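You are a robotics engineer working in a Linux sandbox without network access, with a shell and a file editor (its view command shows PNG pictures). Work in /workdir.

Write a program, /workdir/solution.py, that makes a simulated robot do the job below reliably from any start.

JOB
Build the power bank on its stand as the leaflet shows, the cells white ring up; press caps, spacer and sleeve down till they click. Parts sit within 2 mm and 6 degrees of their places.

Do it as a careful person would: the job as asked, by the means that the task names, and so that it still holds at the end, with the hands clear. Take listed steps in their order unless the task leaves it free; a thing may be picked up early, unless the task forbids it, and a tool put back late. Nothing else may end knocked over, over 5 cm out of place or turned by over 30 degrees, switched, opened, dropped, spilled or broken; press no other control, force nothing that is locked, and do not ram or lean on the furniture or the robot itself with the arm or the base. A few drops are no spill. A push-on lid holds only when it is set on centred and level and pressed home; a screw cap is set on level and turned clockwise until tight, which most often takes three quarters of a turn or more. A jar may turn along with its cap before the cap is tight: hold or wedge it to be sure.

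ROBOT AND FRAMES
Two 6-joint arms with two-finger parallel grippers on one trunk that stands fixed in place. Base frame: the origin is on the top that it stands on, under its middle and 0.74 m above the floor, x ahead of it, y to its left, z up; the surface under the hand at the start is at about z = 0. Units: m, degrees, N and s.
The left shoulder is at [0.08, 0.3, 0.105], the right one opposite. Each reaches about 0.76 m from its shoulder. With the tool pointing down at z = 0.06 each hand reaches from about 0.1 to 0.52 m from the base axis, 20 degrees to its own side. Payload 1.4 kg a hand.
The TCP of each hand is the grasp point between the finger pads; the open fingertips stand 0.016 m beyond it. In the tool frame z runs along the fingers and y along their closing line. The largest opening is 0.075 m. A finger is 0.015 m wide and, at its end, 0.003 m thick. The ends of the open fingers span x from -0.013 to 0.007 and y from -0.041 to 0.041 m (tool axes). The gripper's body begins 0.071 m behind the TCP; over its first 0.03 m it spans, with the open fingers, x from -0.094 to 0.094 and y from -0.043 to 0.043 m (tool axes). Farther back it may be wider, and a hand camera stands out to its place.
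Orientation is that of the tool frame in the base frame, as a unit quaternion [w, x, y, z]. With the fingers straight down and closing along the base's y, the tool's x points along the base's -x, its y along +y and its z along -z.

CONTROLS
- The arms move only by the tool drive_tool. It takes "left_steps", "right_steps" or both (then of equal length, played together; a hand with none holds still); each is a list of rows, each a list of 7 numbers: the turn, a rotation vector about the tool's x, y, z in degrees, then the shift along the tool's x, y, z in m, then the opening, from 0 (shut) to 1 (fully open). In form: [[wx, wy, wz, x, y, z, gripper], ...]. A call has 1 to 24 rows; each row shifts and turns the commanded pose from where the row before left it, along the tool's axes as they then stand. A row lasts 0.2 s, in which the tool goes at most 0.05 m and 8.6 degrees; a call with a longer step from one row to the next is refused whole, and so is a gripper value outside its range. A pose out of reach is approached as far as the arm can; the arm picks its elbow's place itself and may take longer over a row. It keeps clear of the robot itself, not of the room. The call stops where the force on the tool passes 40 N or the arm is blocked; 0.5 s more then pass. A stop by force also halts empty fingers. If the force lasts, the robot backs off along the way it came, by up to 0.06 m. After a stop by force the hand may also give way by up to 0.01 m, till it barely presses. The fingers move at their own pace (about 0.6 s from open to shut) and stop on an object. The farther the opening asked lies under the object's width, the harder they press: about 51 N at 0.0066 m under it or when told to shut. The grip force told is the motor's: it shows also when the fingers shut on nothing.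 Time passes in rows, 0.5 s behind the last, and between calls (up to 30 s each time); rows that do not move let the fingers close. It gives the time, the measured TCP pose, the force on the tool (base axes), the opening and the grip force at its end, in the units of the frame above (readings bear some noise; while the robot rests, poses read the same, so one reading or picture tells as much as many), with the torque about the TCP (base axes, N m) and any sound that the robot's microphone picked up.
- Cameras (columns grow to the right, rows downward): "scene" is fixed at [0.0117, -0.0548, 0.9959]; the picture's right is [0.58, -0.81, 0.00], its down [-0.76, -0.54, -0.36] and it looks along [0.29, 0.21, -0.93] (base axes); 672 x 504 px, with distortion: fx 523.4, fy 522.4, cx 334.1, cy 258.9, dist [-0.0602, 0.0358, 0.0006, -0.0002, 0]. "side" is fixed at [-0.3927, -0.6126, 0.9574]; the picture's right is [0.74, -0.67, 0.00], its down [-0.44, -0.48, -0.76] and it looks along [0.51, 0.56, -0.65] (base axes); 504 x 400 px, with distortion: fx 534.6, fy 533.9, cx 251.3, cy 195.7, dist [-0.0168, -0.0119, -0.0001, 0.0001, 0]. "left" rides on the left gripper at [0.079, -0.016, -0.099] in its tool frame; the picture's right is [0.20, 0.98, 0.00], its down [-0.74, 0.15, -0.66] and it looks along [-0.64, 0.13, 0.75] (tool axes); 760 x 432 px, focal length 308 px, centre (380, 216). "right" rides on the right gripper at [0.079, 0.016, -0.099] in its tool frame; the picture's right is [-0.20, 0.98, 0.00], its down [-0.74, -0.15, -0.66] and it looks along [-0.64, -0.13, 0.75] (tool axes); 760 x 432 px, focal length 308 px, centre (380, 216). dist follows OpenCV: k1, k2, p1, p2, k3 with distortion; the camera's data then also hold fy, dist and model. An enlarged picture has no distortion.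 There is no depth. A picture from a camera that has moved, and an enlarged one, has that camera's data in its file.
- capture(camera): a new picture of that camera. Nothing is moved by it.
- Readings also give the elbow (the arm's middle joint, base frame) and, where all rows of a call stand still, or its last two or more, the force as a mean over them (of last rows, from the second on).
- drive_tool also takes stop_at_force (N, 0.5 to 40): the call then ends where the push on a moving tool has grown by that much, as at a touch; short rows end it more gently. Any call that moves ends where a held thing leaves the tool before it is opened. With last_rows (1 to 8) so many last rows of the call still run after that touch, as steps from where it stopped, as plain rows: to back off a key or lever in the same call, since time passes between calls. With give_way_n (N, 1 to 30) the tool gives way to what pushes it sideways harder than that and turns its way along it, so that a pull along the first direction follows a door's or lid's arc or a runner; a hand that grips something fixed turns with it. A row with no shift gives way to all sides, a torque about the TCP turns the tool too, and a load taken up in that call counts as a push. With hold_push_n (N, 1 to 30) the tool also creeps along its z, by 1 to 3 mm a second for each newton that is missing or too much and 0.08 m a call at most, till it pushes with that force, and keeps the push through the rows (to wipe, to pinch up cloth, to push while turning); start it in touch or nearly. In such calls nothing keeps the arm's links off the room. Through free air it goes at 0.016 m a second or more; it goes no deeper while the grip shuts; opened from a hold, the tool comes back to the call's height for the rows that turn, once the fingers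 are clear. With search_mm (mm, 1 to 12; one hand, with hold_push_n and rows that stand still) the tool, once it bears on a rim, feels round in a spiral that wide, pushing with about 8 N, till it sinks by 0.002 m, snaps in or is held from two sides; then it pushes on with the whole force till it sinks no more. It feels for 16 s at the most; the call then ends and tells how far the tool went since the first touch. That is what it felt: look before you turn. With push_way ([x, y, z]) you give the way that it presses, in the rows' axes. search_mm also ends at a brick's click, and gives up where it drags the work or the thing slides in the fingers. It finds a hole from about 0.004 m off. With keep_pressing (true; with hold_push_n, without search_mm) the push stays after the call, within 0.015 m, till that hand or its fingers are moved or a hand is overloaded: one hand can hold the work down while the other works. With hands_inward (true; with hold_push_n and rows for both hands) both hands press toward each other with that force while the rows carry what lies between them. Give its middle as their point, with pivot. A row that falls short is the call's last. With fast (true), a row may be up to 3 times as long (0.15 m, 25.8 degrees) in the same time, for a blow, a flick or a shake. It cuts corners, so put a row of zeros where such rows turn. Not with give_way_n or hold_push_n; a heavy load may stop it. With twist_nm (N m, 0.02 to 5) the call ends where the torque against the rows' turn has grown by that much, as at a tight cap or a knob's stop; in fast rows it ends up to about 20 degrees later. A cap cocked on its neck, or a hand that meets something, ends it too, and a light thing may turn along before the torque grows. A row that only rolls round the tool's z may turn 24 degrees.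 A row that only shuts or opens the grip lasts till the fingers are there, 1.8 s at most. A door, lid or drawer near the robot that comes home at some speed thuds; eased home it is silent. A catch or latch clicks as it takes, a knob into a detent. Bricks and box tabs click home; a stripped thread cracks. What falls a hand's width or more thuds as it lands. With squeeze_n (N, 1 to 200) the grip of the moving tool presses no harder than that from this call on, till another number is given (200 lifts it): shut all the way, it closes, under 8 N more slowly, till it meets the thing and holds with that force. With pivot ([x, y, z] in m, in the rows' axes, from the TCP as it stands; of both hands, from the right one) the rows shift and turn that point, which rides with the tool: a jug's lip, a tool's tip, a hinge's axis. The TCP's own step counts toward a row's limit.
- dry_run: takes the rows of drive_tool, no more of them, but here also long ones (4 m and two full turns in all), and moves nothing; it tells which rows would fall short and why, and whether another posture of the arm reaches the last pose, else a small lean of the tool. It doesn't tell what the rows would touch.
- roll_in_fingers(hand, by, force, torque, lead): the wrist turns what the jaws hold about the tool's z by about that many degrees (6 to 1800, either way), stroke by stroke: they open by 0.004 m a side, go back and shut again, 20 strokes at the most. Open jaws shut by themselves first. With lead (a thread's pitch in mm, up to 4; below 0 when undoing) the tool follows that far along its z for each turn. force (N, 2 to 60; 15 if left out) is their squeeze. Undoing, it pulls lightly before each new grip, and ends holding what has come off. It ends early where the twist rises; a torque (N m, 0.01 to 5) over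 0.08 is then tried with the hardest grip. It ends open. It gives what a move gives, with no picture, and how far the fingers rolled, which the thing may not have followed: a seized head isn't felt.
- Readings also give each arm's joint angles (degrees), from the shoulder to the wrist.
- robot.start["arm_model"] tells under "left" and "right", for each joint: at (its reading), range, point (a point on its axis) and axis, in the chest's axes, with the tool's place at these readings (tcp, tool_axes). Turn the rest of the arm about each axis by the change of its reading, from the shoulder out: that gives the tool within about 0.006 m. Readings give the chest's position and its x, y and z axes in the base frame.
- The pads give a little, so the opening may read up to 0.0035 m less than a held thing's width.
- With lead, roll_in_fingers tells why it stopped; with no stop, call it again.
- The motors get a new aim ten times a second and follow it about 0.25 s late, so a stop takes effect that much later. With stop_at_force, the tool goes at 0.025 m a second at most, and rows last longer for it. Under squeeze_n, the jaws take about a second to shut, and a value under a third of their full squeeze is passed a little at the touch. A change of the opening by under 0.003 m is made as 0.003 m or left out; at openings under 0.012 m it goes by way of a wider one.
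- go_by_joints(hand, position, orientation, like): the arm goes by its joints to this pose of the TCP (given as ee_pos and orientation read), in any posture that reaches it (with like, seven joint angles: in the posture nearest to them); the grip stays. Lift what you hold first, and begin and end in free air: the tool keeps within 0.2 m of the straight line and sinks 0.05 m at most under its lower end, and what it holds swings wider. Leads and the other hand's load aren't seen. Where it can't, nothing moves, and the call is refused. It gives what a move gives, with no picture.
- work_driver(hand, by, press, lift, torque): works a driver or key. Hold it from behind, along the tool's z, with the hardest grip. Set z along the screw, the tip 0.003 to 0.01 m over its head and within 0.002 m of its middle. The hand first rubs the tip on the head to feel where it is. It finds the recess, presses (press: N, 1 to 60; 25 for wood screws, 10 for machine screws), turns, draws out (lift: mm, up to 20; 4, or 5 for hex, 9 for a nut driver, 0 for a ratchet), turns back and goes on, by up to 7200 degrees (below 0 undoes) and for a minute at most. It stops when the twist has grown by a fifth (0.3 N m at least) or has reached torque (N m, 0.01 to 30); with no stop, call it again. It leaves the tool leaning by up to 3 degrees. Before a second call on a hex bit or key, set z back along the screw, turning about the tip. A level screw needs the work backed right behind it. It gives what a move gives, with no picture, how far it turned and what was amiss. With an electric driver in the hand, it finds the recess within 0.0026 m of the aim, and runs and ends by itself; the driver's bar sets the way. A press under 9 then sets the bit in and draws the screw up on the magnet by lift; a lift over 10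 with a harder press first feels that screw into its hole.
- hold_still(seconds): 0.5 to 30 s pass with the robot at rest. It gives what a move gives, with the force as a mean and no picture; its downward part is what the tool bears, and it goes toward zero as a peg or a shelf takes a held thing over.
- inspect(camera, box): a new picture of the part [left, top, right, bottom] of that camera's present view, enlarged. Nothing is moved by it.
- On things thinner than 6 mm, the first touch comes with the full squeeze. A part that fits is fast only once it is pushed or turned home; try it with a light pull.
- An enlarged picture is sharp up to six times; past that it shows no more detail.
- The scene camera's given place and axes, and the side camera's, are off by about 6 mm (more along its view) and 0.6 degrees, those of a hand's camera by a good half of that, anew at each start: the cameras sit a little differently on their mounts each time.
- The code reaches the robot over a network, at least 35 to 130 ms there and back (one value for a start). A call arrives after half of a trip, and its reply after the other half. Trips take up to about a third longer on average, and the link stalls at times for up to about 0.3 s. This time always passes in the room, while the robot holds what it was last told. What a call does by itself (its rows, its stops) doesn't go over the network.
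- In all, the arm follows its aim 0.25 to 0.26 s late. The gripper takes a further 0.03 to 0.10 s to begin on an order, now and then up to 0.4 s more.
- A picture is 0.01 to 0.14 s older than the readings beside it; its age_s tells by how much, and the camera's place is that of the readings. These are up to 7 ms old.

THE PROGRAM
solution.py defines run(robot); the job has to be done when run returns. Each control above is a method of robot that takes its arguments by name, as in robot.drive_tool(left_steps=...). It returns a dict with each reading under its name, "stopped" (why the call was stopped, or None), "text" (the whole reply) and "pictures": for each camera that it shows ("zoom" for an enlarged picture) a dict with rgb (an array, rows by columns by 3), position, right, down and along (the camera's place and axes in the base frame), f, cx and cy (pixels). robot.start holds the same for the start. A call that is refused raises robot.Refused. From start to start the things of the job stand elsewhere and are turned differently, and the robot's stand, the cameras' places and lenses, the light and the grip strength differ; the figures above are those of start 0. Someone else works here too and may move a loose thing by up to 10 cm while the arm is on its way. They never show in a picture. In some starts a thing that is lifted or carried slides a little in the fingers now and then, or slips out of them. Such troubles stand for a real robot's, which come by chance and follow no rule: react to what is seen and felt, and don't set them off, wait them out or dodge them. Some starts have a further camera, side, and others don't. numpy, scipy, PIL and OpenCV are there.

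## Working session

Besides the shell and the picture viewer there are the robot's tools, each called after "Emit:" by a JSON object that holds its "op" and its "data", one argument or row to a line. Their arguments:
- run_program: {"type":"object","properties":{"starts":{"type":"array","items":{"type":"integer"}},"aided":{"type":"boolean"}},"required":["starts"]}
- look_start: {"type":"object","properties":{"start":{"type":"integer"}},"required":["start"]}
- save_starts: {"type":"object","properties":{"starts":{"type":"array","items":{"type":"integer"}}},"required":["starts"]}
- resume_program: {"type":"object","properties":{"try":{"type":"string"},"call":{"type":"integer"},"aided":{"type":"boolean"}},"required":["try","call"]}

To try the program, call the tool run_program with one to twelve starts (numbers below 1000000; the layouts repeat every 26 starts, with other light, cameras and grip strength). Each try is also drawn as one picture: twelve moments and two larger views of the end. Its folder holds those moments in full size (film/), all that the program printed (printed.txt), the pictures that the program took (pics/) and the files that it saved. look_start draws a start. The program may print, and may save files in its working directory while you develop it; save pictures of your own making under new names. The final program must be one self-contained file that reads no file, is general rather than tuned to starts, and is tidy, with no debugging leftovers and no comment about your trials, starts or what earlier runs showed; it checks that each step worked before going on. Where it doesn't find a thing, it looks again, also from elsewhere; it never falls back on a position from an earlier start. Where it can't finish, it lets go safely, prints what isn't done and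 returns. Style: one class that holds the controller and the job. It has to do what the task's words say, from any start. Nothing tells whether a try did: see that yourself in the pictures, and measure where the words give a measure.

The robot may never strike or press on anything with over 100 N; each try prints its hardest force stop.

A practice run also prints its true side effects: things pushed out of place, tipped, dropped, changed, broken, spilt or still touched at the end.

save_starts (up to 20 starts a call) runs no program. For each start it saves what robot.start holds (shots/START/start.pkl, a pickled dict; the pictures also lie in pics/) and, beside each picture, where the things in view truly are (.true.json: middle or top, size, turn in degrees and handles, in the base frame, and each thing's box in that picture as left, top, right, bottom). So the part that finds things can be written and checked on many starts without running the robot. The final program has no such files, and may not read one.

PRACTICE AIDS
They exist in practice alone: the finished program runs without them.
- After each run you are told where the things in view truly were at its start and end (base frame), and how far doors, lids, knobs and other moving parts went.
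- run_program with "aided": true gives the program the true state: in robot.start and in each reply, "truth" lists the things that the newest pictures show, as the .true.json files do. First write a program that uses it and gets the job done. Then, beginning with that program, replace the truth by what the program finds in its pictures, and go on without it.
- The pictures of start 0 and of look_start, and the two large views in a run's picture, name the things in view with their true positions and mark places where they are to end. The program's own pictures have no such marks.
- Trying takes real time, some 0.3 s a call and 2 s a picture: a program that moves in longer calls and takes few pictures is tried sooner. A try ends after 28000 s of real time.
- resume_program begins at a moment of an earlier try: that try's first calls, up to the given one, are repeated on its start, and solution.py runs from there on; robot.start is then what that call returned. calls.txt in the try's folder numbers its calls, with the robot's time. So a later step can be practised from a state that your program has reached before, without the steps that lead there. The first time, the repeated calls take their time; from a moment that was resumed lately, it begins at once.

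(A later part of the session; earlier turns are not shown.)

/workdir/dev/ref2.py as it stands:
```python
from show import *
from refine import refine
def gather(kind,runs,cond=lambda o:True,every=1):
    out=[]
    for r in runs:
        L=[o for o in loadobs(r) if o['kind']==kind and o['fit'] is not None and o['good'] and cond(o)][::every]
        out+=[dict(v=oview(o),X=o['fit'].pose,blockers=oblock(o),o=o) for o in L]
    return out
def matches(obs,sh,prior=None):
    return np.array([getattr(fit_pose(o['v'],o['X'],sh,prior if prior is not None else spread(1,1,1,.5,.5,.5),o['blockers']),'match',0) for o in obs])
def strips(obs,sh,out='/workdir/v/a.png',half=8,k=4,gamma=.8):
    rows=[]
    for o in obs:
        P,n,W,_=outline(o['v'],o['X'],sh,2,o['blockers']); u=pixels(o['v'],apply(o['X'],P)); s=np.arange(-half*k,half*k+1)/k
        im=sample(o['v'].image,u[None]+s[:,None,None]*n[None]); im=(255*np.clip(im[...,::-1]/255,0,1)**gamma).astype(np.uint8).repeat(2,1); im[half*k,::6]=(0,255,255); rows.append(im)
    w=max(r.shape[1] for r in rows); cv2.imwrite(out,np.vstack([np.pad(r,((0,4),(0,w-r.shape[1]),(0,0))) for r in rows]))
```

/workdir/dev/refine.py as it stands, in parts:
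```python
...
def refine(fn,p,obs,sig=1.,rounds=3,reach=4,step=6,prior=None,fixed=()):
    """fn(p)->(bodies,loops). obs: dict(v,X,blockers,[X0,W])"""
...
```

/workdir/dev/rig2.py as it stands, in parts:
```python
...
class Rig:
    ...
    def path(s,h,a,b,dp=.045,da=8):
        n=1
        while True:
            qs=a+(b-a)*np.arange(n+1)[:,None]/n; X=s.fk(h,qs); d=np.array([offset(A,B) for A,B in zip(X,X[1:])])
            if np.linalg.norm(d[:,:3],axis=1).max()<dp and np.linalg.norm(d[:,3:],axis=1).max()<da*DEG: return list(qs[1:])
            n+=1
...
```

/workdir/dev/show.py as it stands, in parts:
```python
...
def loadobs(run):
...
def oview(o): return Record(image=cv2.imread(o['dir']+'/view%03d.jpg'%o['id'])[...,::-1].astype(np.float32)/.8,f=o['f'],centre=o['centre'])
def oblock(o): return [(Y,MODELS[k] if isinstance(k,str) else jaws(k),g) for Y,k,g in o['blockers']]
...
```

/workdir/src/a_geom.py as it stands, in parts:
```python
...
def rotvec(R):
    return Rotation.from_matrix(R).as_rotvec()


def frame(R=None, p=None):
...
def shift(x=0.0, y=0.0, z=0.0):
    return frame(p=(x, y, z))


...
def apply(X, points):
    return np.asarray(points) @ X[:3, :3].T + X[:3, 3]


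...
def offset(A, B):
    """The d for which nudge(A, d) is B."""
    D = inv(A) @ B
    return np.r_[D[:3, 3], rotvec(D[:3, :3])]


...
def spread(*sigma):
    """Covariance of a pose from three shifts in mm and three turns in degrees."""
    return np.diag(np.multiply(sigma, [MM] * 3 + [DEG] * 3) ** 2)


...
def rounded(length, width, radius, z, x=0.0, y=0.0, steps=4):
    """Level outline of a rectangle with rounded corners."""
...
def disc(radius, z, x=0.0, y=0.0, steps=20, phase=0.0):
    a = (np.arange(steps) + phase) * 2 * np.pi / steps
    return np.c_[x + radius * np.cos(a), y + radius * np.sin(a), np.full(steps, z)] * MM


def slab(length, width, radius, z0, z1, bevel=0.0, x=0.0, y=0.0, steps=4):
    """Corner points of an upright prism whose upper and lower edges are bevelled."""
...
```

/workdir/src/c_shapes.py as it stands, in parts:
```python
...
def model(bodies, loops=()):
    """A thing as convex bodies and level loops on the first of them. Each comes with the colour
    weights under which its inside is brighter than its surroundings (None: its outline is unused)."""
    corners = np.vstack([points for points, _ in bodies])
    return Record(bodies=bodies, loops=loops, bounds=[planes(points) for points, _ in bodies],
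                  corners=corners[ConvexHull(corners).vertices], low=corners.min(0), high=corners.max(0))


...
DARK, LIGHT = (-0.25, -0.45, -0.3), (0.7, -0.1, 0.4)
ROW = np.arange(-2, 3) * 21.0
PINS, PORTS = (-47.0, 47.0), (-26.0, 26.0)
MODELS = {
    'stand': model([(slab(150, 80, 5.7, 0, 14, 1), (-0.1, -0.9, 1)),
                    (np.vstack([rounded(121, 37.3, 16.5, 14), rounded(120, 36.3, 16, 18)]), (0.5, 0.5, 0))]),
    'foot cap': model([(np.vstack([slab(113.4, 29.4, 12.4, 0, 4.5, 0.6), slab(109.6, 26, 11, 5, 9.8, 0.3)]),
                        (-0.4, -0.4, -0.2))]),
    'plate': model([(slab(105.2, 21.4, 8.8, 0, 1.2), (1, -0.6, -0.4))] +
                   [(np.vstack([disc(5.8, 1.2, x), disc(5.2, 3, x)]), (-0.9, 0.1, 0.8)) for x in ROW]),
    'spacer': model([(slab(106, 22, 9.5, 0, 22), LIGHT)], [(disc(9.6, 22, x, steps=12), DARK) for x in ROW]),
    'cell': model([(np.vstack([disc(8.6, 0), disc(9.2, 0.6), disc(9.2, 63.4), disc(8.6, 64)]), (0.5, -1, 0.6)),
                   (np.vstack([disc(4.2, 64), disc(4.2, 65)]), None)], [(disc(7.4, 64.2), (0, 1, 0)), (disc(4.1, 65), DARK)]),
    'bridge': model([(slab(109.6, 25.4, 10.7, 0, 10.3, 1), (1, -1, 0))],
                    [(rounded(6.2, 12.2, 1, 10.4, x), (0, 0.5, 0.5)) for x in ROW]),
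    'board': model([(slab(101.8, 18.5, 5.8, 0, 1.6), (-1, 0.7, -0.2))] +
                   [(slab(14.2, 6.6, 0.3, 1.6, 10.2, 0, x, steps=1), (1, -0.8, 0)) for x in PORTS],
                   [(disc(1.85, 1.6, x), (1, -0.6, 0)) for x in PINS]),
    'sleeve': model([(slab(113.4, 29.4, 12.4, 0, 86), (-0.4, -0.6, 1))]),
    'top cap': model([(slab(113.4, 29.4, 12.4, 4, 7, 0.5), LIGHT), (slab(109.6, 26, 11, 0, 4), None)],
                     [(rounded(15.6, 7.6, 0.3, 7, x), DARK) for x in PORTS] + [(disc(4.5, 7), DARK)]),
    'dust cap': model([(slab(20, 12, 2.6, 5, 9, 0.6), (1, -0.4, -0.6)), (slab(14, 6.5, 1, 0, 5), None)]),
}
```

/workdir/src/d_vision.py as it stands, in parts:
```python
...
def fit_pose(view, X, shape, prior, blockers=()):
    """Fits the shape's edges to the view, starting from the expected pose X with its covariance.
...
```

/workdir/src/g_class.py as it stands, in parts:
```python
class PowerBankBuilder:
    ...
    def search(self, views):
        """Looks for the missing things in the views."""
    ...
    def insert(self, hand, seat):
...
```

View /workdir/v/a.png

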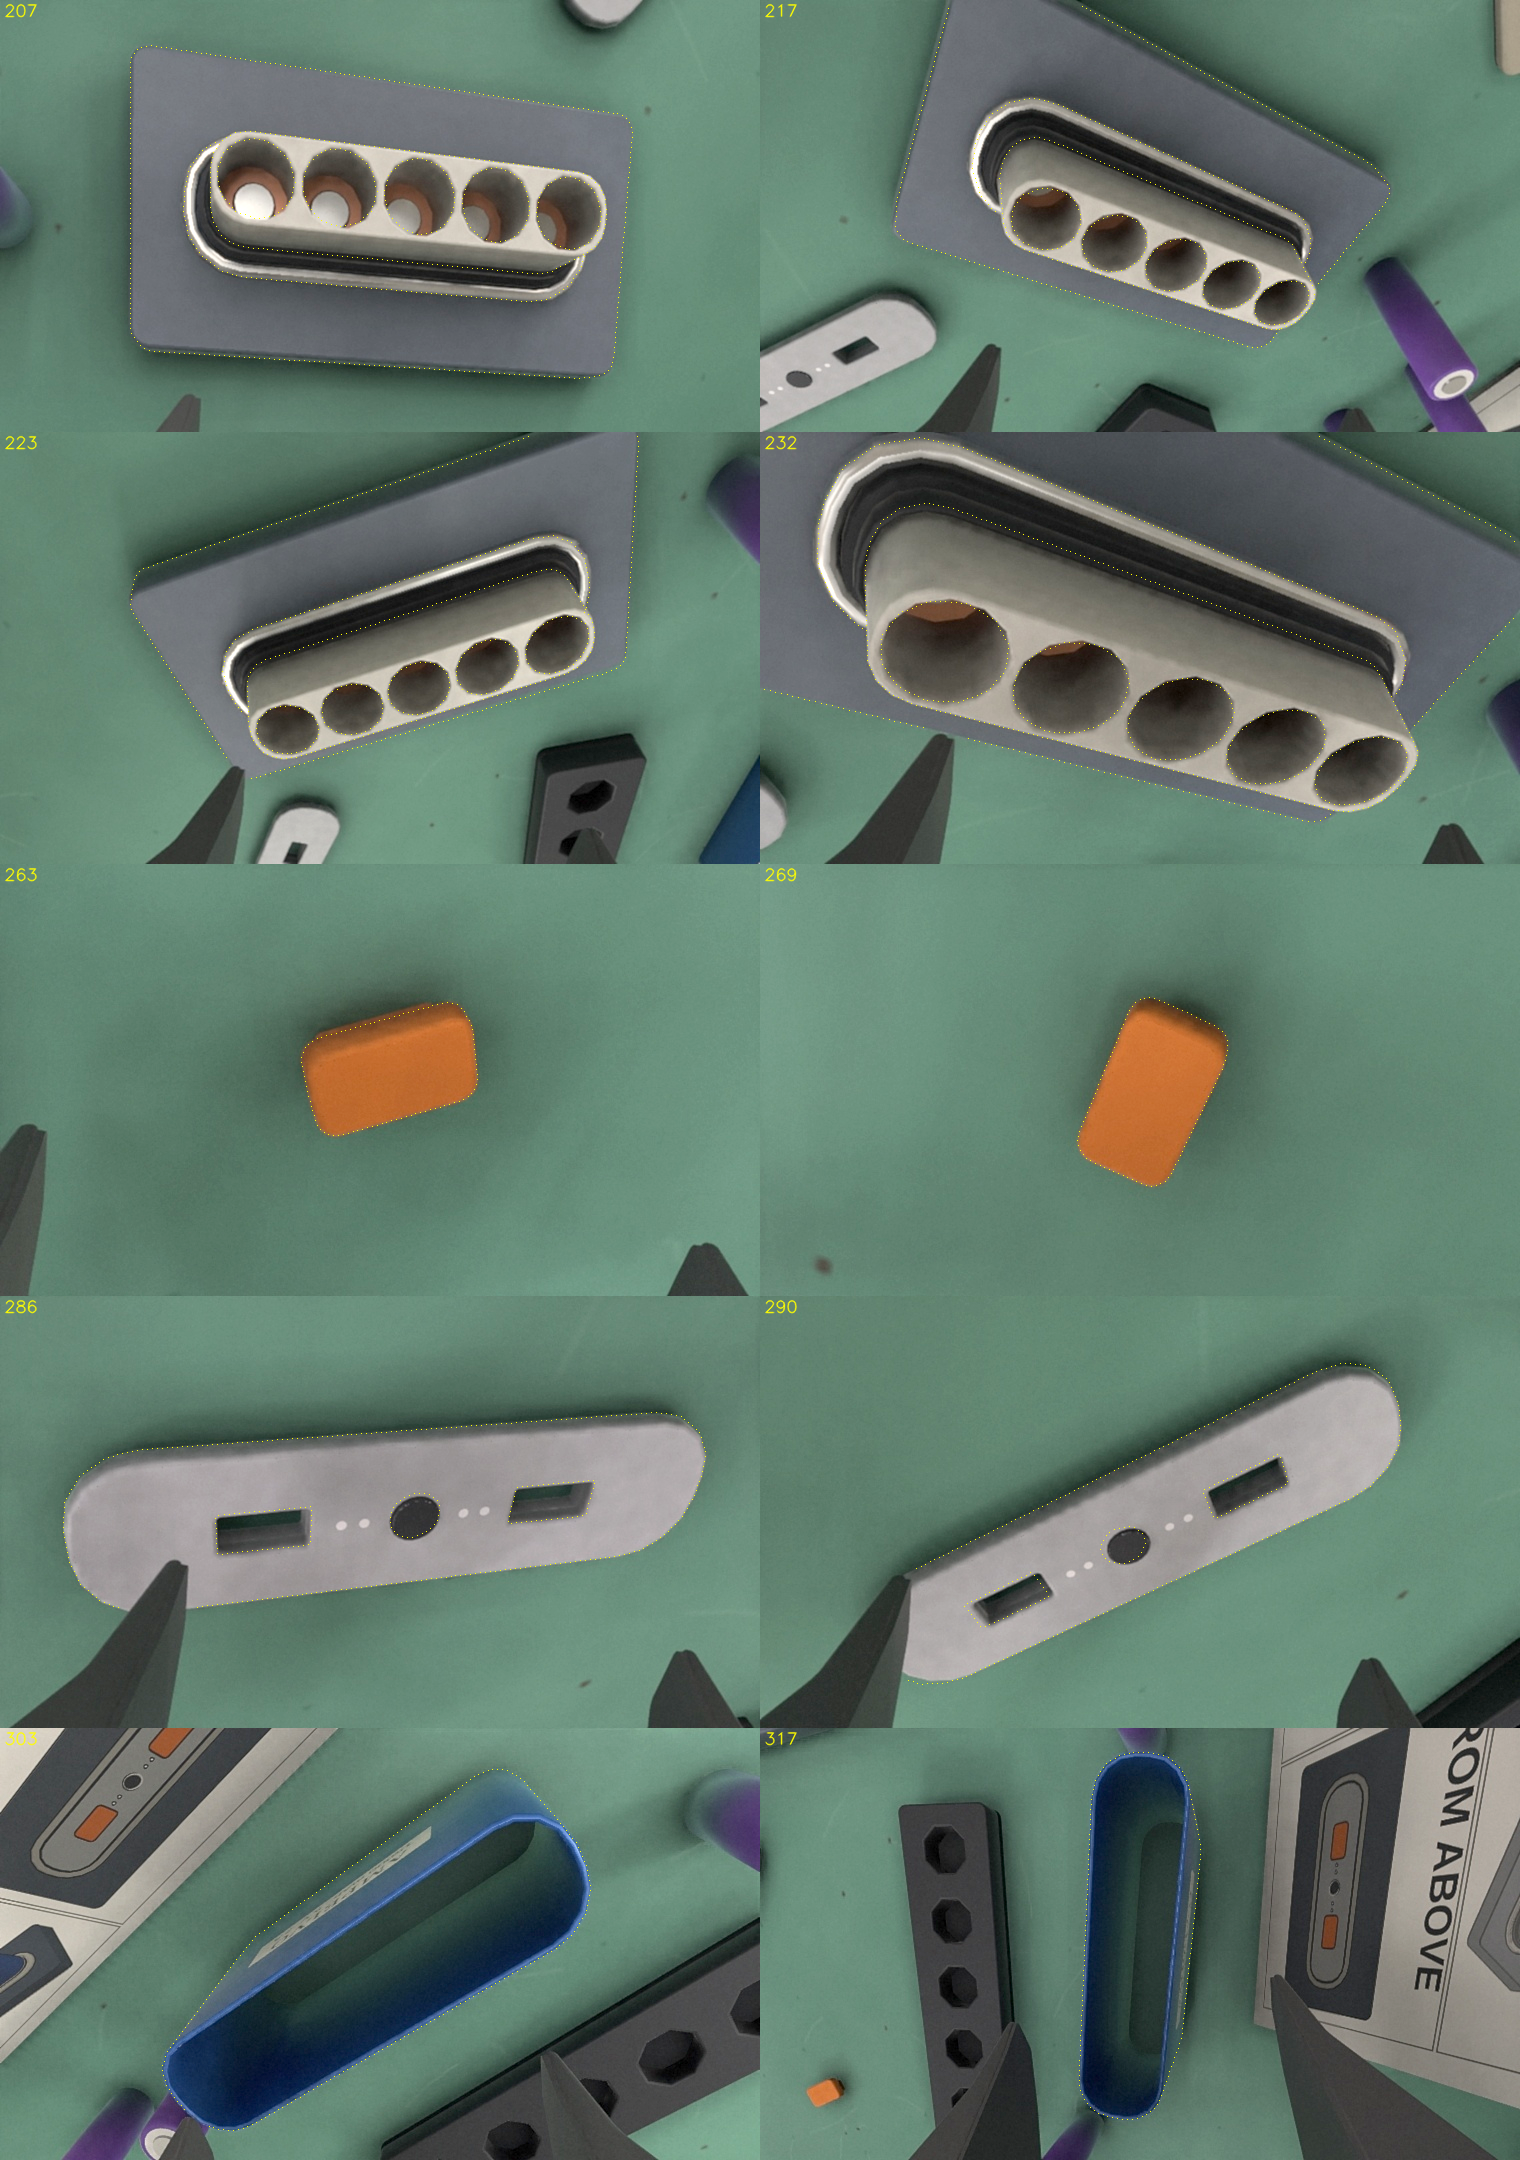

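```bash
cd /workdir; export OMP_NUM_THREADS=1; sed -i "s/^def oblock.*/def oblock(o): return [(Y,MODELS[k] if isinstance(k,str) else jaws(k) if i==0 else MODELS['foot cap'],g) for i,(Y,k,g) in enumerate(o['blockers'])]/" dev/show.py
python3 - <<'E'
import sys; sys.path.insert(0,'dev')
from ref2 import *
obs=gather('stand',['024_start0'])+gather('stand',['020_start0'],lambda o:o['n']>36,4)
for st in (3,4):
  def fn(p): return ([(np.vstack([rounded(150,p['w'],p['r'],p['z0']),rounded(150,p['w'],p['r'],p['z1']),rounded(150-2*p['b'],p['w']-2*p['b'],p['r']-p['b'],14)]),(-.1,-.9,1)),(np.vstack([rounded(p['L'],p['W'],p['R'],p['g'],steps=st),rounded(p['L']-2*p['i'],p['W']-2*p['i'],p['R']-p['i'],p['h'],steps=st)]),(.5,.5,0))],[])
  p=refine(fn,dict(r=5.7,w=80,z0=12,b=.8,z1=13.2,L=120.7,W=37.3,R=16.6,i=.5,h=18,g=14),obs,sig=1,rounds=4,fixed=())
  print(matches(obs,model(*fn(p))))
strips(obs[:14],model(*fn(p)))
obs=gather('spacer',['024_start0'])
for st,ph in ((12,0),(12,.5),(16,0),(24,0)):
  def fn(p): return ([(slab(p['L'],p['W'],p['R'],0,22,p['b'],steps=3),LIGHT)],[(disc(p['r'],p['z'],x,steps=st,phase=ph),DARK) for x in ROW])
  p=refine(fn,dict(L=106,W=22,R=9.5,b=.3,r=9.6,z=22),obs,sig=1,rounds=3)
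  print(matches(obs,model(*fn(p))))
E
```

```text
   r=5.37(0.05) w=79.91(0.02) z0=12.25(0.40) b=1.26(0.47) z1=12.93(0.37) L=120.41(0.04) W=37.41(0.02) R=15.74(0.03) i=0.12(0.03) h=16.68(0.37) g=15.82(0.37) mad 0.371
[0.7   0.897 0.851 0.813 0.813 0.918 0.892 0.749 0.855 0.849 0.704 0.735 0.845 0.909 0.794 0.832 0.765 0.741 0.926 0.904 0.893 0.917 0.914]
   r=5.49(0.05) w=79.93(0.02) z0=13.01(0.19) b=0.33(0.09) z1=13.47(0.12) L=120.59(0.04) W=37.43(0.02) R=16.33(0.03) i=0.16(0.03) h=17.25(0.12) g=16.40(0.12) mad 0.352
[0.697 0.889 0.865 0.821 0.822 0.961 0.868 0.755 0.86  0.88  0.719 0.732 0.782 0.909 0.842 0.537 0.738 0.772 0.938 0.953 0.929 0.947 0.957]
   L=106.16(0.03) W=22.13(0.02) R=8.87(0.04) b=0.08(0.08) r=9.79(0.00) z=22.12(0.05) mad 0.37
[0.931 0.899 0.874 0.979 0.956 0.953 0.968 0.988 0.914 0.791 0.978 0.976 0.91  0.954 0.917 0.932 0.916 0.925]
   L=106.22(0.03) W=22.17(0.02) R=8.93(0.04) b=0.26(0.08) r=9.80(0.00) z=22.03(0.05) mad 0.12
[0.996 0.992 0.947 0.997 0.962 0.991 1.    0.991 0.986 0.865 0.98  0.988 0.997 0.97  0.986 0.985 0.958 0.983]
   L=106.22(0.03) W=22.17(0.02) R=8.93(0.04) b=0.27(0.08) r=9.69(0.00) z=22.02(0.05) mad 0.209
[0.993 0.982 0.942 0.997 0.967 0.988 1.    0.991 0.973 0.889 0.98  0.988 0.992 0.976 0.979 0.98  0.956 0.978]
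   L=106.21(0.03) W=22.17(0.02) R=8.92(0.04) b=0.25(0.08) r=9.63(0.00) z=22.04(0.05) mad 0.207
[0.996 0.992 0.944 0.997 0.965 0.988 1.    0.991 0.986 0.896 0.98  0.988 0.995 0.975 0.983 0.98  0.953 0.983]
```

View /workdir/v/a.png

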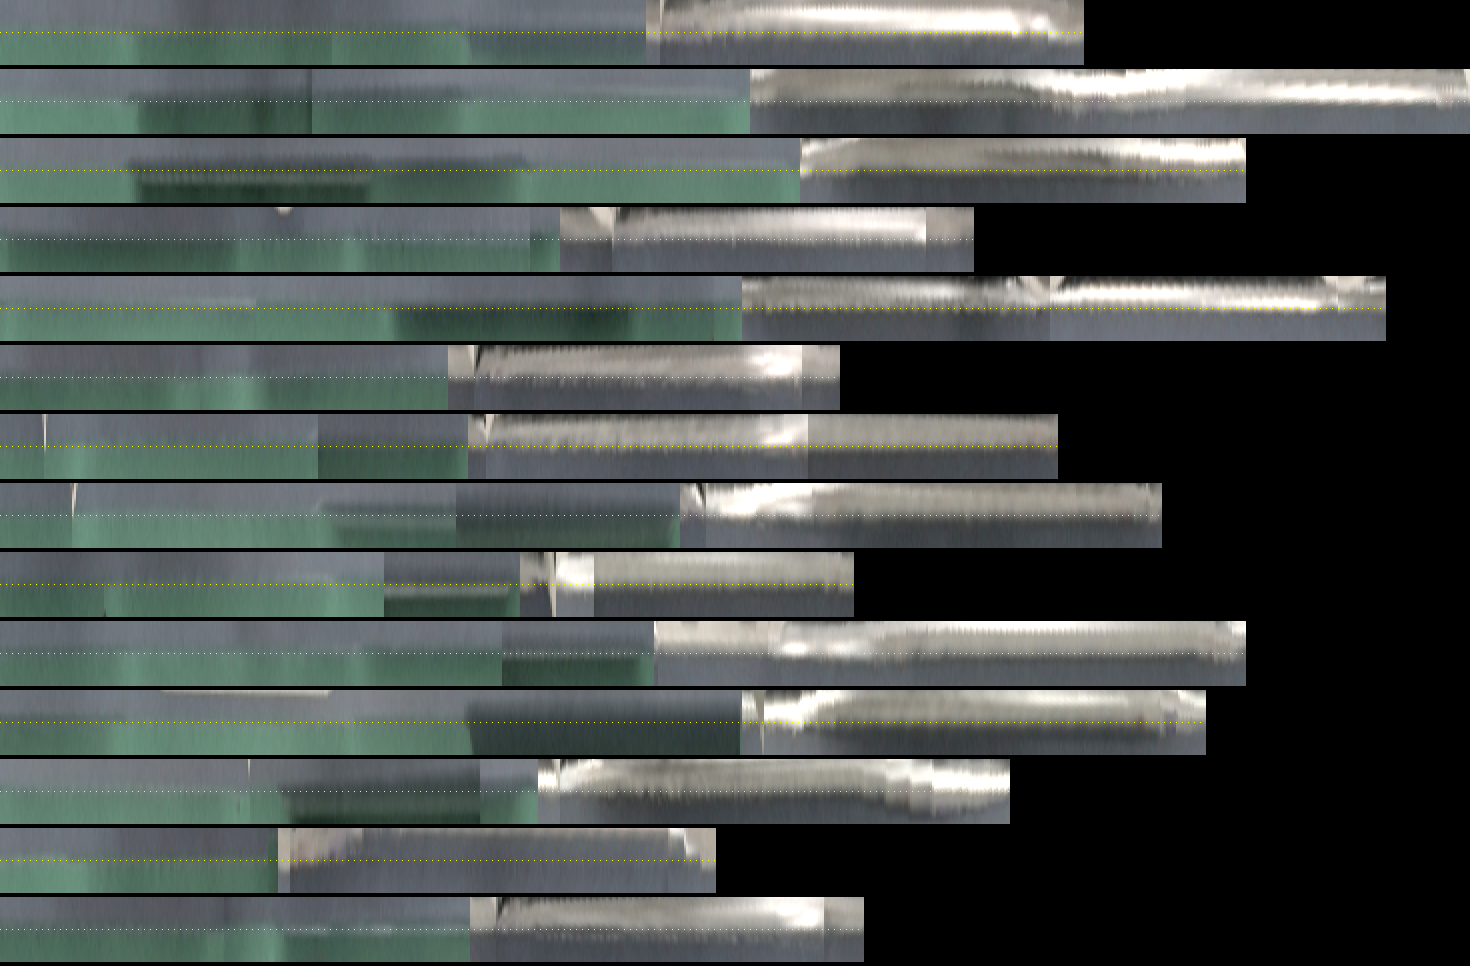

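```bash
cd /workdir; export OMP_NUM_THREADS=1; cat > /tmp/r1.py <<'E'
import sys; sys.path.insert(0,'dev')
from ref2 import *
obs=gather('cell',['024_start0'])+gather('cell',['023_start0'],every=9)
for o in obs[8:]: o['X']=fit_pose(o['v'],o['X'],MODELS['cell'],spread(3,3,3,1,1,.01),o['blockers']).pose
def fn(p): return ([(np.vstack([disc(p['r']-.5,p['z0'],steps=24),disc(p['r'],p['z0']+.5,steps=24),disc(p['r'],p['z1']-p['b'],steps=24),disc(p['r']-.3*p['b'],p['z1']-.3*p['b'],steps=24),disc(p['r']-p['b'],p['z1'],steps=24)]),(.5,-1,.6))],[(disc(p['w'],p['zw'],steps=24),(0,1,0))])
p=refine(fn,dict(r=9.2,z0=0,z1=64,b=.6,w=7.4,zw=64.2),obs,sig=1,rounds=4,fixed=('z0','zw'))
print(matches(obs,model(*fn(p)))); strips(obs,model(*fn(p)),'/workdir/v/b.png')
obs=gather('dust cap',['024_start0'])
def fn(p): return ([(slab(20,p['W'],p['R'],p['z0'],9,p['b']),(1,-.4,-.6)),(slab(p['l'],p['w'],.5,0,5),(1,-.4,-.6))],[])
p=refine(fn,dict(W=12,R=2.6,z0=5,b=.6,l=14,w=6.5),obs,sig=1,rounds=4)
print(matches(obs,model(*fn(p))))
E
cat > /tmp/r2.py <<'E'
import sys; sys.path.insert(0,'dev')
from ref2 import *
obs=gather('top cap',['024_start0'])
for st in (3,4):
  def fn(p): return ([(slab(113.4,p['W'],p['R'],p['z0'],7,p['b'],steps=st),LIGHT),(slab(109.6,26,11,0,4),None)],[(rounded(p['l'],p['w'],.1,7,x*p['x'],steps=1),DARK) for x in (-1,1)]+[(disc(p['r'],p['zr']),DARK)])
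  p=refine(fn,dict(W=29.4,R=12.4,z0=4,b=.5,l=15.6,w=7.6,x=26,r=4.5,zr=7),obs,sig=1,rounds=4)
  print(matches(obs,model(*fn(p))))
strips(obs,model(*fn(p)),'/workdir/v/c.png')
obs=gather('sleeve',['024_start0'])
for st in (3,4):
  def fn(p): return ([(slab(p['L'],p['W'],p['R'],0,86,steps=st),(-.4,-.6,1))],[(rounded(p['L']-2*p['t'],p['W']-2*p['t'],p['R']-p['t'],86,steps=st),DARK)])
  p=refine(fn,dict(L=113.4,W=29.4,R=12.4,t=1.5),obs,sig=1,rounds=4)
  print(matches(obs,model(*fn(p))))
strips(obs,model(*fn(p)),'/workdir/v/d.png')
E
python3 /tmp/r1.py > /tmp/r1.txt & python3 /tmp/r2.py; wait; cat /tmp/r1.txt; python3 -c "
import cv2,numpy as np
I=[cv2.imread(f'v/{c}.png')[:8*69,:1800] for c in 'bcd']; w=max(i.shape[1] for i in I); cv2.imwrite('v/a.png',np.vstack([np.pad(i,((0,10),(0,w-i.shape[1]),(0,0))) for i in I]))"
```

```text
   W=29.33(0.02) R=12.13(0.03) z0=3.15(0.03) b=0.52(0.05) l=15.42(0.02) w=7.43(0.02) x=25.96(0.01) r=4.49(0.01) zr=7.49(0.02) mad 0.133
[0.963 0.97  0.984 0.976 0.977 0.967 0.972 0.951 0.969 0.972]
   W=29.34(0.02) R=12.59(0.03) z0=3.22(0.03) b=0.45(0.05) l=15.42(0.02) w=7.45(0.01) x=25.96(0.01) r=4.49(0.01) zr=7.49(0.02) mad 0.107
[0.963 0.984 0.992 0.996 0.995 0.974 0.994 0.991 0.997 0.978]
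   L=113.61(0.24) W=29.26(0.06) R=12.27(0.04) t=1.20(0.01) mad 0.243
[0.763 0.775 0.859 0.959 0.799 0.886 0.89  0.838 0.921 0.916]
   L=113.82(0.23) W=29.34(0.06) R=12.59(0.04) t=1.21(0.01) mad 0.207
[0.79  0.804 0.907 0.988 0.838 0.901 0.887 0.84  0.916 0.956]
   r=9.14(0.03) z1=63.55(0.08) b=0.01(0.10) w=7.27(0.03) mad 0.173
[0.859 0.897 0.829 0.924 0.926 0.876 0.796 0.782 0.952 0.866 0.979 0.874]
   W=12.04(0.02) R=2.57(0.02) z0=5.06(0.29) b=0.36(0.16) l=13.65(0.21) w=5.98(0.18) mad 0.125
[0.977 1.    0.913 1.    1.    1.    1.    1.    1.    1.   ]
```

View /workdir/v/a.png

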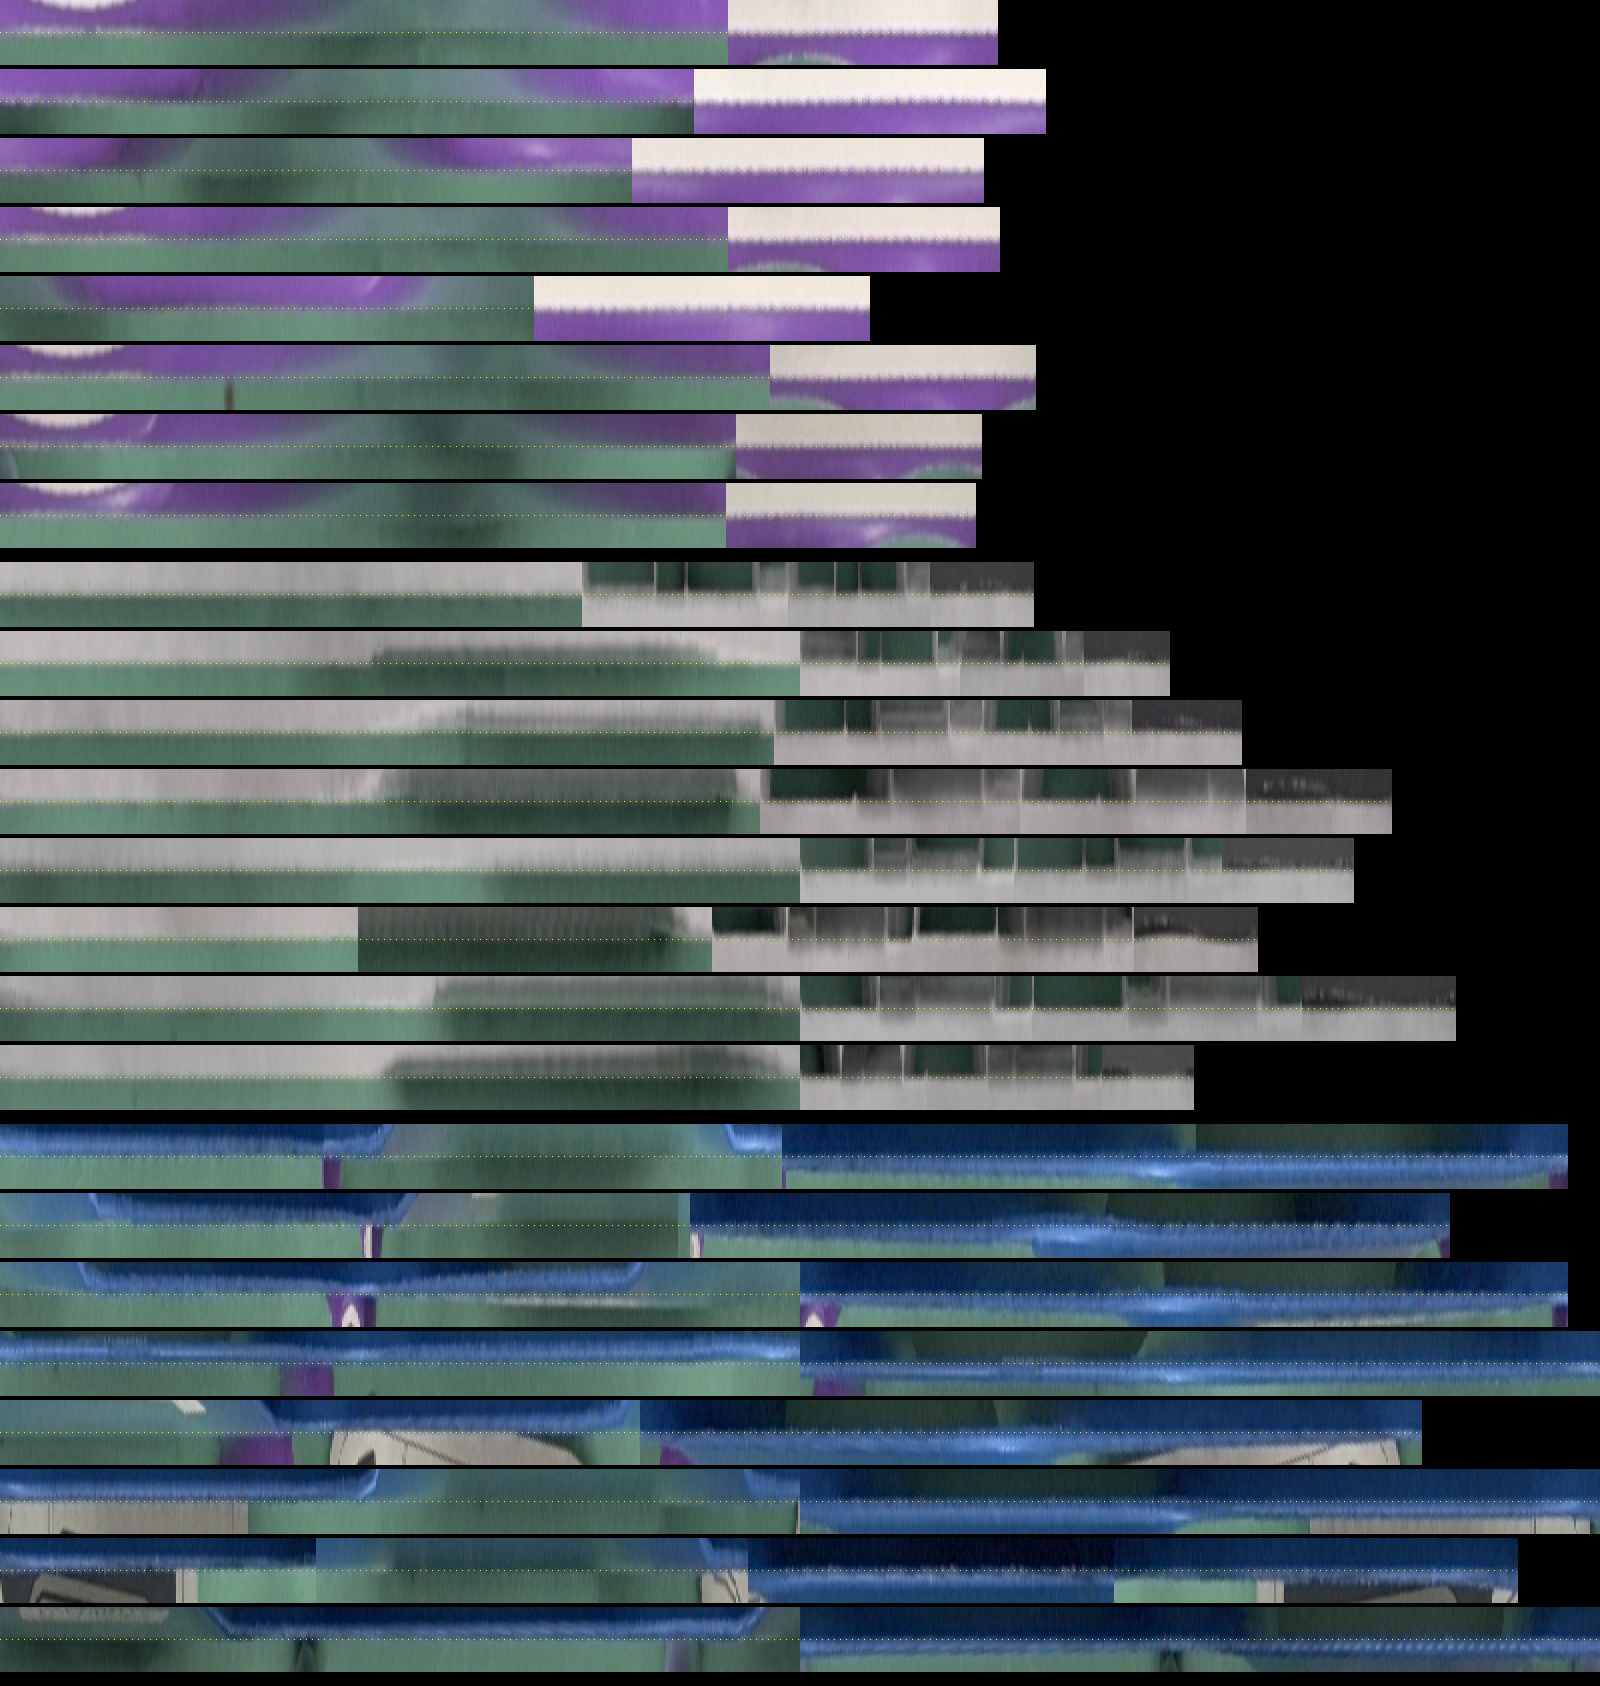

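```bash
cd /workdir; export OMP_NUM_THREADS=1; python3 - <<'E'
s=open('src/c_shapes.py').read()
a=s.index("MODELS = {")
s=s[:a]+"""MODELS = {
    'stand': model([(slab(150, 80, 5.5, 12.4, 14, 0.4), (-0.1, -0.9, 1))],
                   [(rounded(120.6, 37.4, 16.3, 16.8), (0.5, 0.5, 0)), (rounded(114.8, 30.8, 13.1, 16.5), (-0.5, -0.5, 0))]),
    'foot cap': model([(np.vstack([slab(113.4, 29.4, 12.6, 0, 4.5, 0.6), slab(109.6, 26, 11, 5, 9.8, 0.3)]),
                        (-0.4, -0.4, -0.2))]),
    'plate': model([(slab(105.2, 21.4, 8.8, 0, 1.2), (1, -0.6, -0.4))] +
                   [(np.vstack([disc(5.8, 1.2, x), disc(5.2, 3, x)]), (-0.9, 0.1, 0.8)) for x in ROW]),
    'spacer': model([(slab(106.2, 22.2, 8.9, 0, 22, 0.25, steps=3), LIGHT)],
                    [(disc(9.8, 22, x, steps=12, phase=0.5), DARK) for x in ROW]),
    'cell': model([(np.vstack([disc(8.7, 0), disc(9.2, 0.5), disc(9.2, 63.4), disc(8.9, 63.8)]), (0.5, -1, 0.6)),
                   (np.vstack([disc(4.1, 64), disc(4.1, 65)]), None)], [(disc(7.33, 64.2), (0, 1, 0))]),
    'bridge': model([(slab(109.6, 25.4, 10.7, 0, 10.3, 1), (1, -1, 0))],
                    [(rounded(6.2, 12.2, 1, 10.4, x), (0, 0.5, 0.5)) for x in ROW]),
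    'board': model([(slab(101.8, 18.5, 5.8, 0, 1.6), (-1, 0.7, -0.2))] +
                   [(slab(14.2, 6.6, 0.3, 1.6, 10.2, 0, x, steps=1), (1, -0.8, 0)) for x in PORTS],
                   [(disc(1.85, 1.6, x), (1, -0.6, 0)) for x in PINS]),
    'sleeve': model([(slab(113.4, 29.4, 12.6, 0, 86), (-0.4, -0.6, 1))], [(rounded(111, 27, 11.4, 86), DARK)]),
    'top cap': model([(slab(113.4, 29.4, 12.6, 3.2, 7, 0.45), LIGHT), (slab(109.6, 26, 11, 0, 3.2), None)],
                     [(rounded(15.4, 7.4, 0.1, 7, x, steps=1), DARK) for x in PORTS] + [(disc(4.5, 7.5), DARK)]),
    'dust cap': model([(slab(20, 12, 2.6, 5, 9, 0.4), (1, -0.4, -0.6)), (slab(13.7, 6, 0.5, 0, 5), (1, -0.4, -0.6))]),
}
"""
open('src/c_shapes.py','w').write(s)
E
python3 - <<'E'
import sys,re; sys.path.insert(0,'dev')
from ref2 import *
O=loadobs('023_start0'); L=open('runs/023_start0/log.txt').read().split('\n'); T={}
for i,l in enumerate(L):
    if 'TRUE cell' in l: T[int(L[i-1].split()[0])]=np.array(re.search(r'\[(.*?)\]',l)[1].split(),float)*[-1,-1,1]
E=[];S=[]
for n,c in T.items():
    P={}
    for o in O:
        if o['n']==n:
            X=o['fit'].pose
            for it in range(3): f=fit_pose(oview(o),X,MODELS[o['kind']],spread(5,5,5,.3,.3,.01) if o['kind']=='cell' else spread(5,5,5,2,2,2),oblock(o)); X=f.pose
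            P[o['kind']]=X; P[o['kind']+'m']=f.match
    R=shift(z=.021)@inv(P['spacer'])@P['cell']; E.append(np.r_[apply(R,[0,0,.0325])*1e3-c,rotvec(R[:3,:3])/DEG,P['cellm']]); S.append(np.r_[offset(P['stand'],P['spacer'])/U,P['standm']])
print(np.mean(E,0),np.std(E,0)); print(np.mean(S,0),np.std(S,0))
E
```

```text
[ 0.138  0.291 -0.552  0.865  0.428 -0.154  0.832] [0.415 0.431 0.446 0.303 0.385 0.158 0.048]
[ 0.928 -0.216 19.254  1.023 -0.391  0.133  0.737] [0.177 0.064 0.271 0.357 0.344 0.067 0.013]
```

```bash
cd /workdir; export OMP_NUM_THREADS=1; python3 - <<'E'
import sys,re; sys.path.insert(0,'dev')
from ref2 import *
from scipy.optimize import least_squares
obs=gather('spacer',['024_start0'])+gather('spacer',['023_start0'],every=6)
for o in obs:
    for it in range(2): o['X']=fit_pose(o['v'],o['X'],MODELS['spacer'],spread(2,2,2,1,1,1),o['blockers']).pose
    o['blockers']=[b for b in o['blockers'] if b[1] is not MODELS['plate']]+[(o['X'],MODELS['spacer'],.5*MM)]
    o['X']=o['X0']=o['X']@shift(z=-.021); o['W']=np.diag(1/(np.array([.02,.02,.02,.01,.01,.01])*U))
def T(p,P): return apply(frame(rot([p['rx']*DEG,p['ry']*DEG,p['rz']*DEG]),[p['x']*MM,p['y']*MM,0]),P)
def fn(p): return ([(T(p,np.vstack([rounded(p['l'],p['w'],p['r'],p['z0']),rounded(p['l'],p['w'],p['r'],p['z1'])])),(-.1,-.9,1)),
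  (T(p,np.vstack([rounded(p['L'],p['W'],p['R'],p['g']),rounded(p['L'],p['W'],p['R'],p['h'])])),(.5,.5,0))],[])
p=refine(fn,dict(l=150,r=5.5,w=80,z0=13,z1=15,L=120.6,W=37.4,R=16.3,g=17,h=18,x=0,y=0,rx=0,ry=0,rz=0),obs,sig=1,rounds=4,reach=6)
strips(obs[10:],model(*fn(p)))
E
```

```text
   l=150.63(0.02) r=5.54(0.06) w=80.74(0.02) z0=13.57(0.02) z1=14.59(0.11) L=120.39(0.03) W=37.40(0.01) R=16.04(0.03) g=16.74(0.02) h=17.34(0.04) x=-0.16(0.01) y=-0.16(0.01) rx=-0.59(0.02) ry=-0.09(0.01) rz=-0.23(0.01) mad 1.006
```

View /workdir/v/a.png

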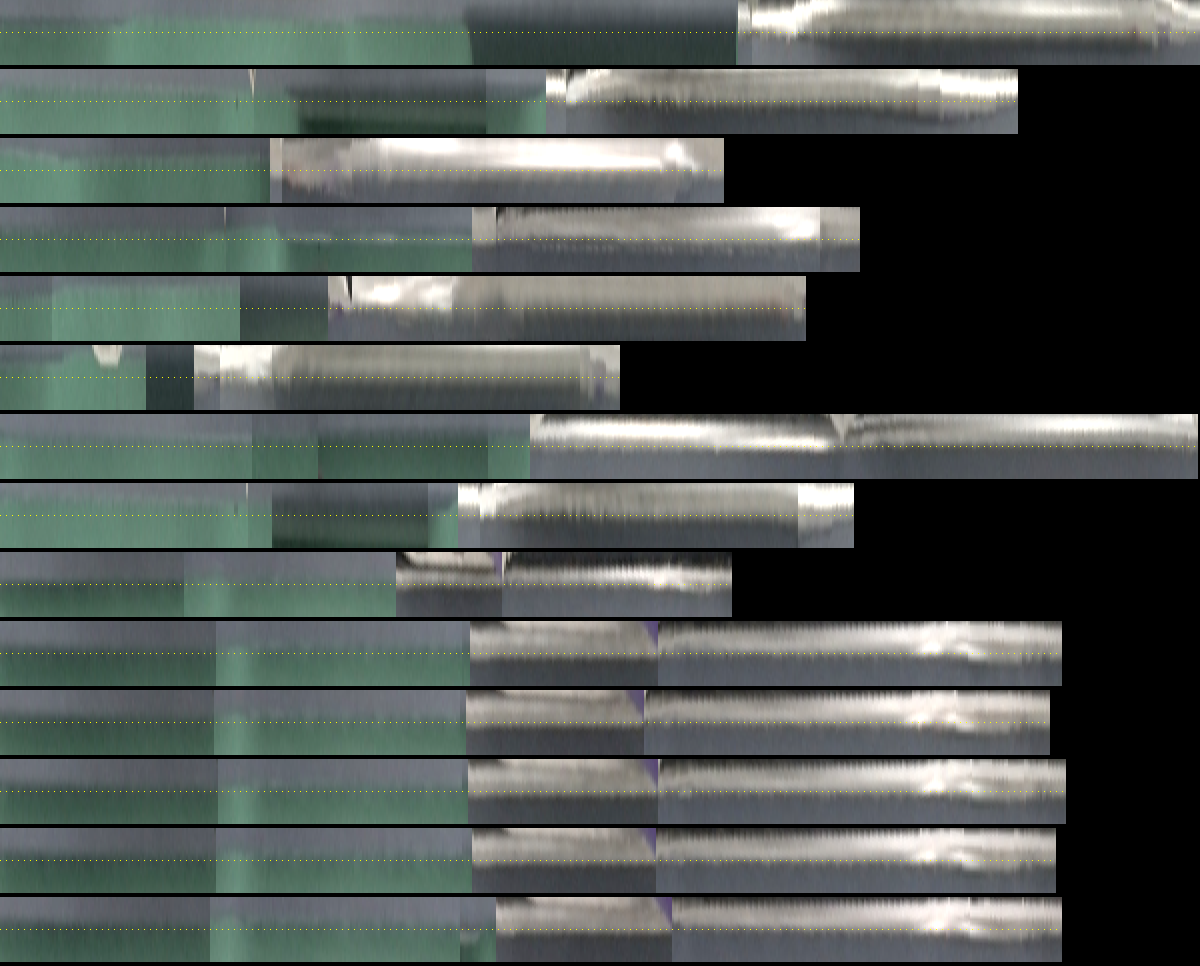

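```bash
cd /workdir; export OMP_NUM_THREADS=1; python3 - <<'E'
import sys,re; sys.path.insert(0,'dev')
from ref2 import *
obs=gather('spacer',['024_start0'])+gather('spacer',['023_start0'],every=8)
for o in obs:
    for it in range(2): o['X']=fit_pose(o['v'],o['X'],MODELS['spacer'],spread(2,2,2,1,1,1),o['blockers']).pose
    o['blockers']=[b for b in o['blockers'] if b[1] is not MODELS['plate']]
    o['X']=o['X']@shift(z=-.021)
def T(p,P): return apply(frame(rot([p['rx']*DEG,p['ry']*DEG,p['rz']*DEG]),[p['x']*MM,p['y']*MM,0]),P)
S=MODELS['spacer']
def fn(p): return ([(S.bodies[0][0]+EZ*.021,LIGHT),(T(p,np.vstack([rounded(p['l'],p['w'],p['r'],p['z0']),rounded(p['l'],p['w'],p['r'],p['z1'])])),(-.1,-.9,1)),
  (T(p,np.vstack([rounded(p['L'],p['W'],p['R'],p['g']),rounded(p['L'],p['W'],p['R'],p['h'])])),(.5,.5,0))],[(P+EZ*.021,w) for P,w in S.loops])
p=refine(fn,dict(l=150,r=5.5,w=80,z0=13,z1=15,L=120.6,W=37.4,R=16.3,g=17,h=18,x=0,y=0,rx=0,ry=0,rz=0),obs,sig=1,rounds=4,reach=5)
strips(obs[10:],model(*fn(p)))
E
```

```text
   l=150.16(0.03) r=5.29(0.04) w=80.08(0.02) z0=13.46(0.12) z1=13.67(0.03) L=121.07(0.04) W=37.34(0.02) R=16.40(0.03) g=16.77(0.02) h=17.21(0.04) x=-0.01(0.01) y=0.18(0.02) rx=-0.20(0.03) ry=-0.02(0.01) rz=-0.20(0.01) mad 0.215
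```

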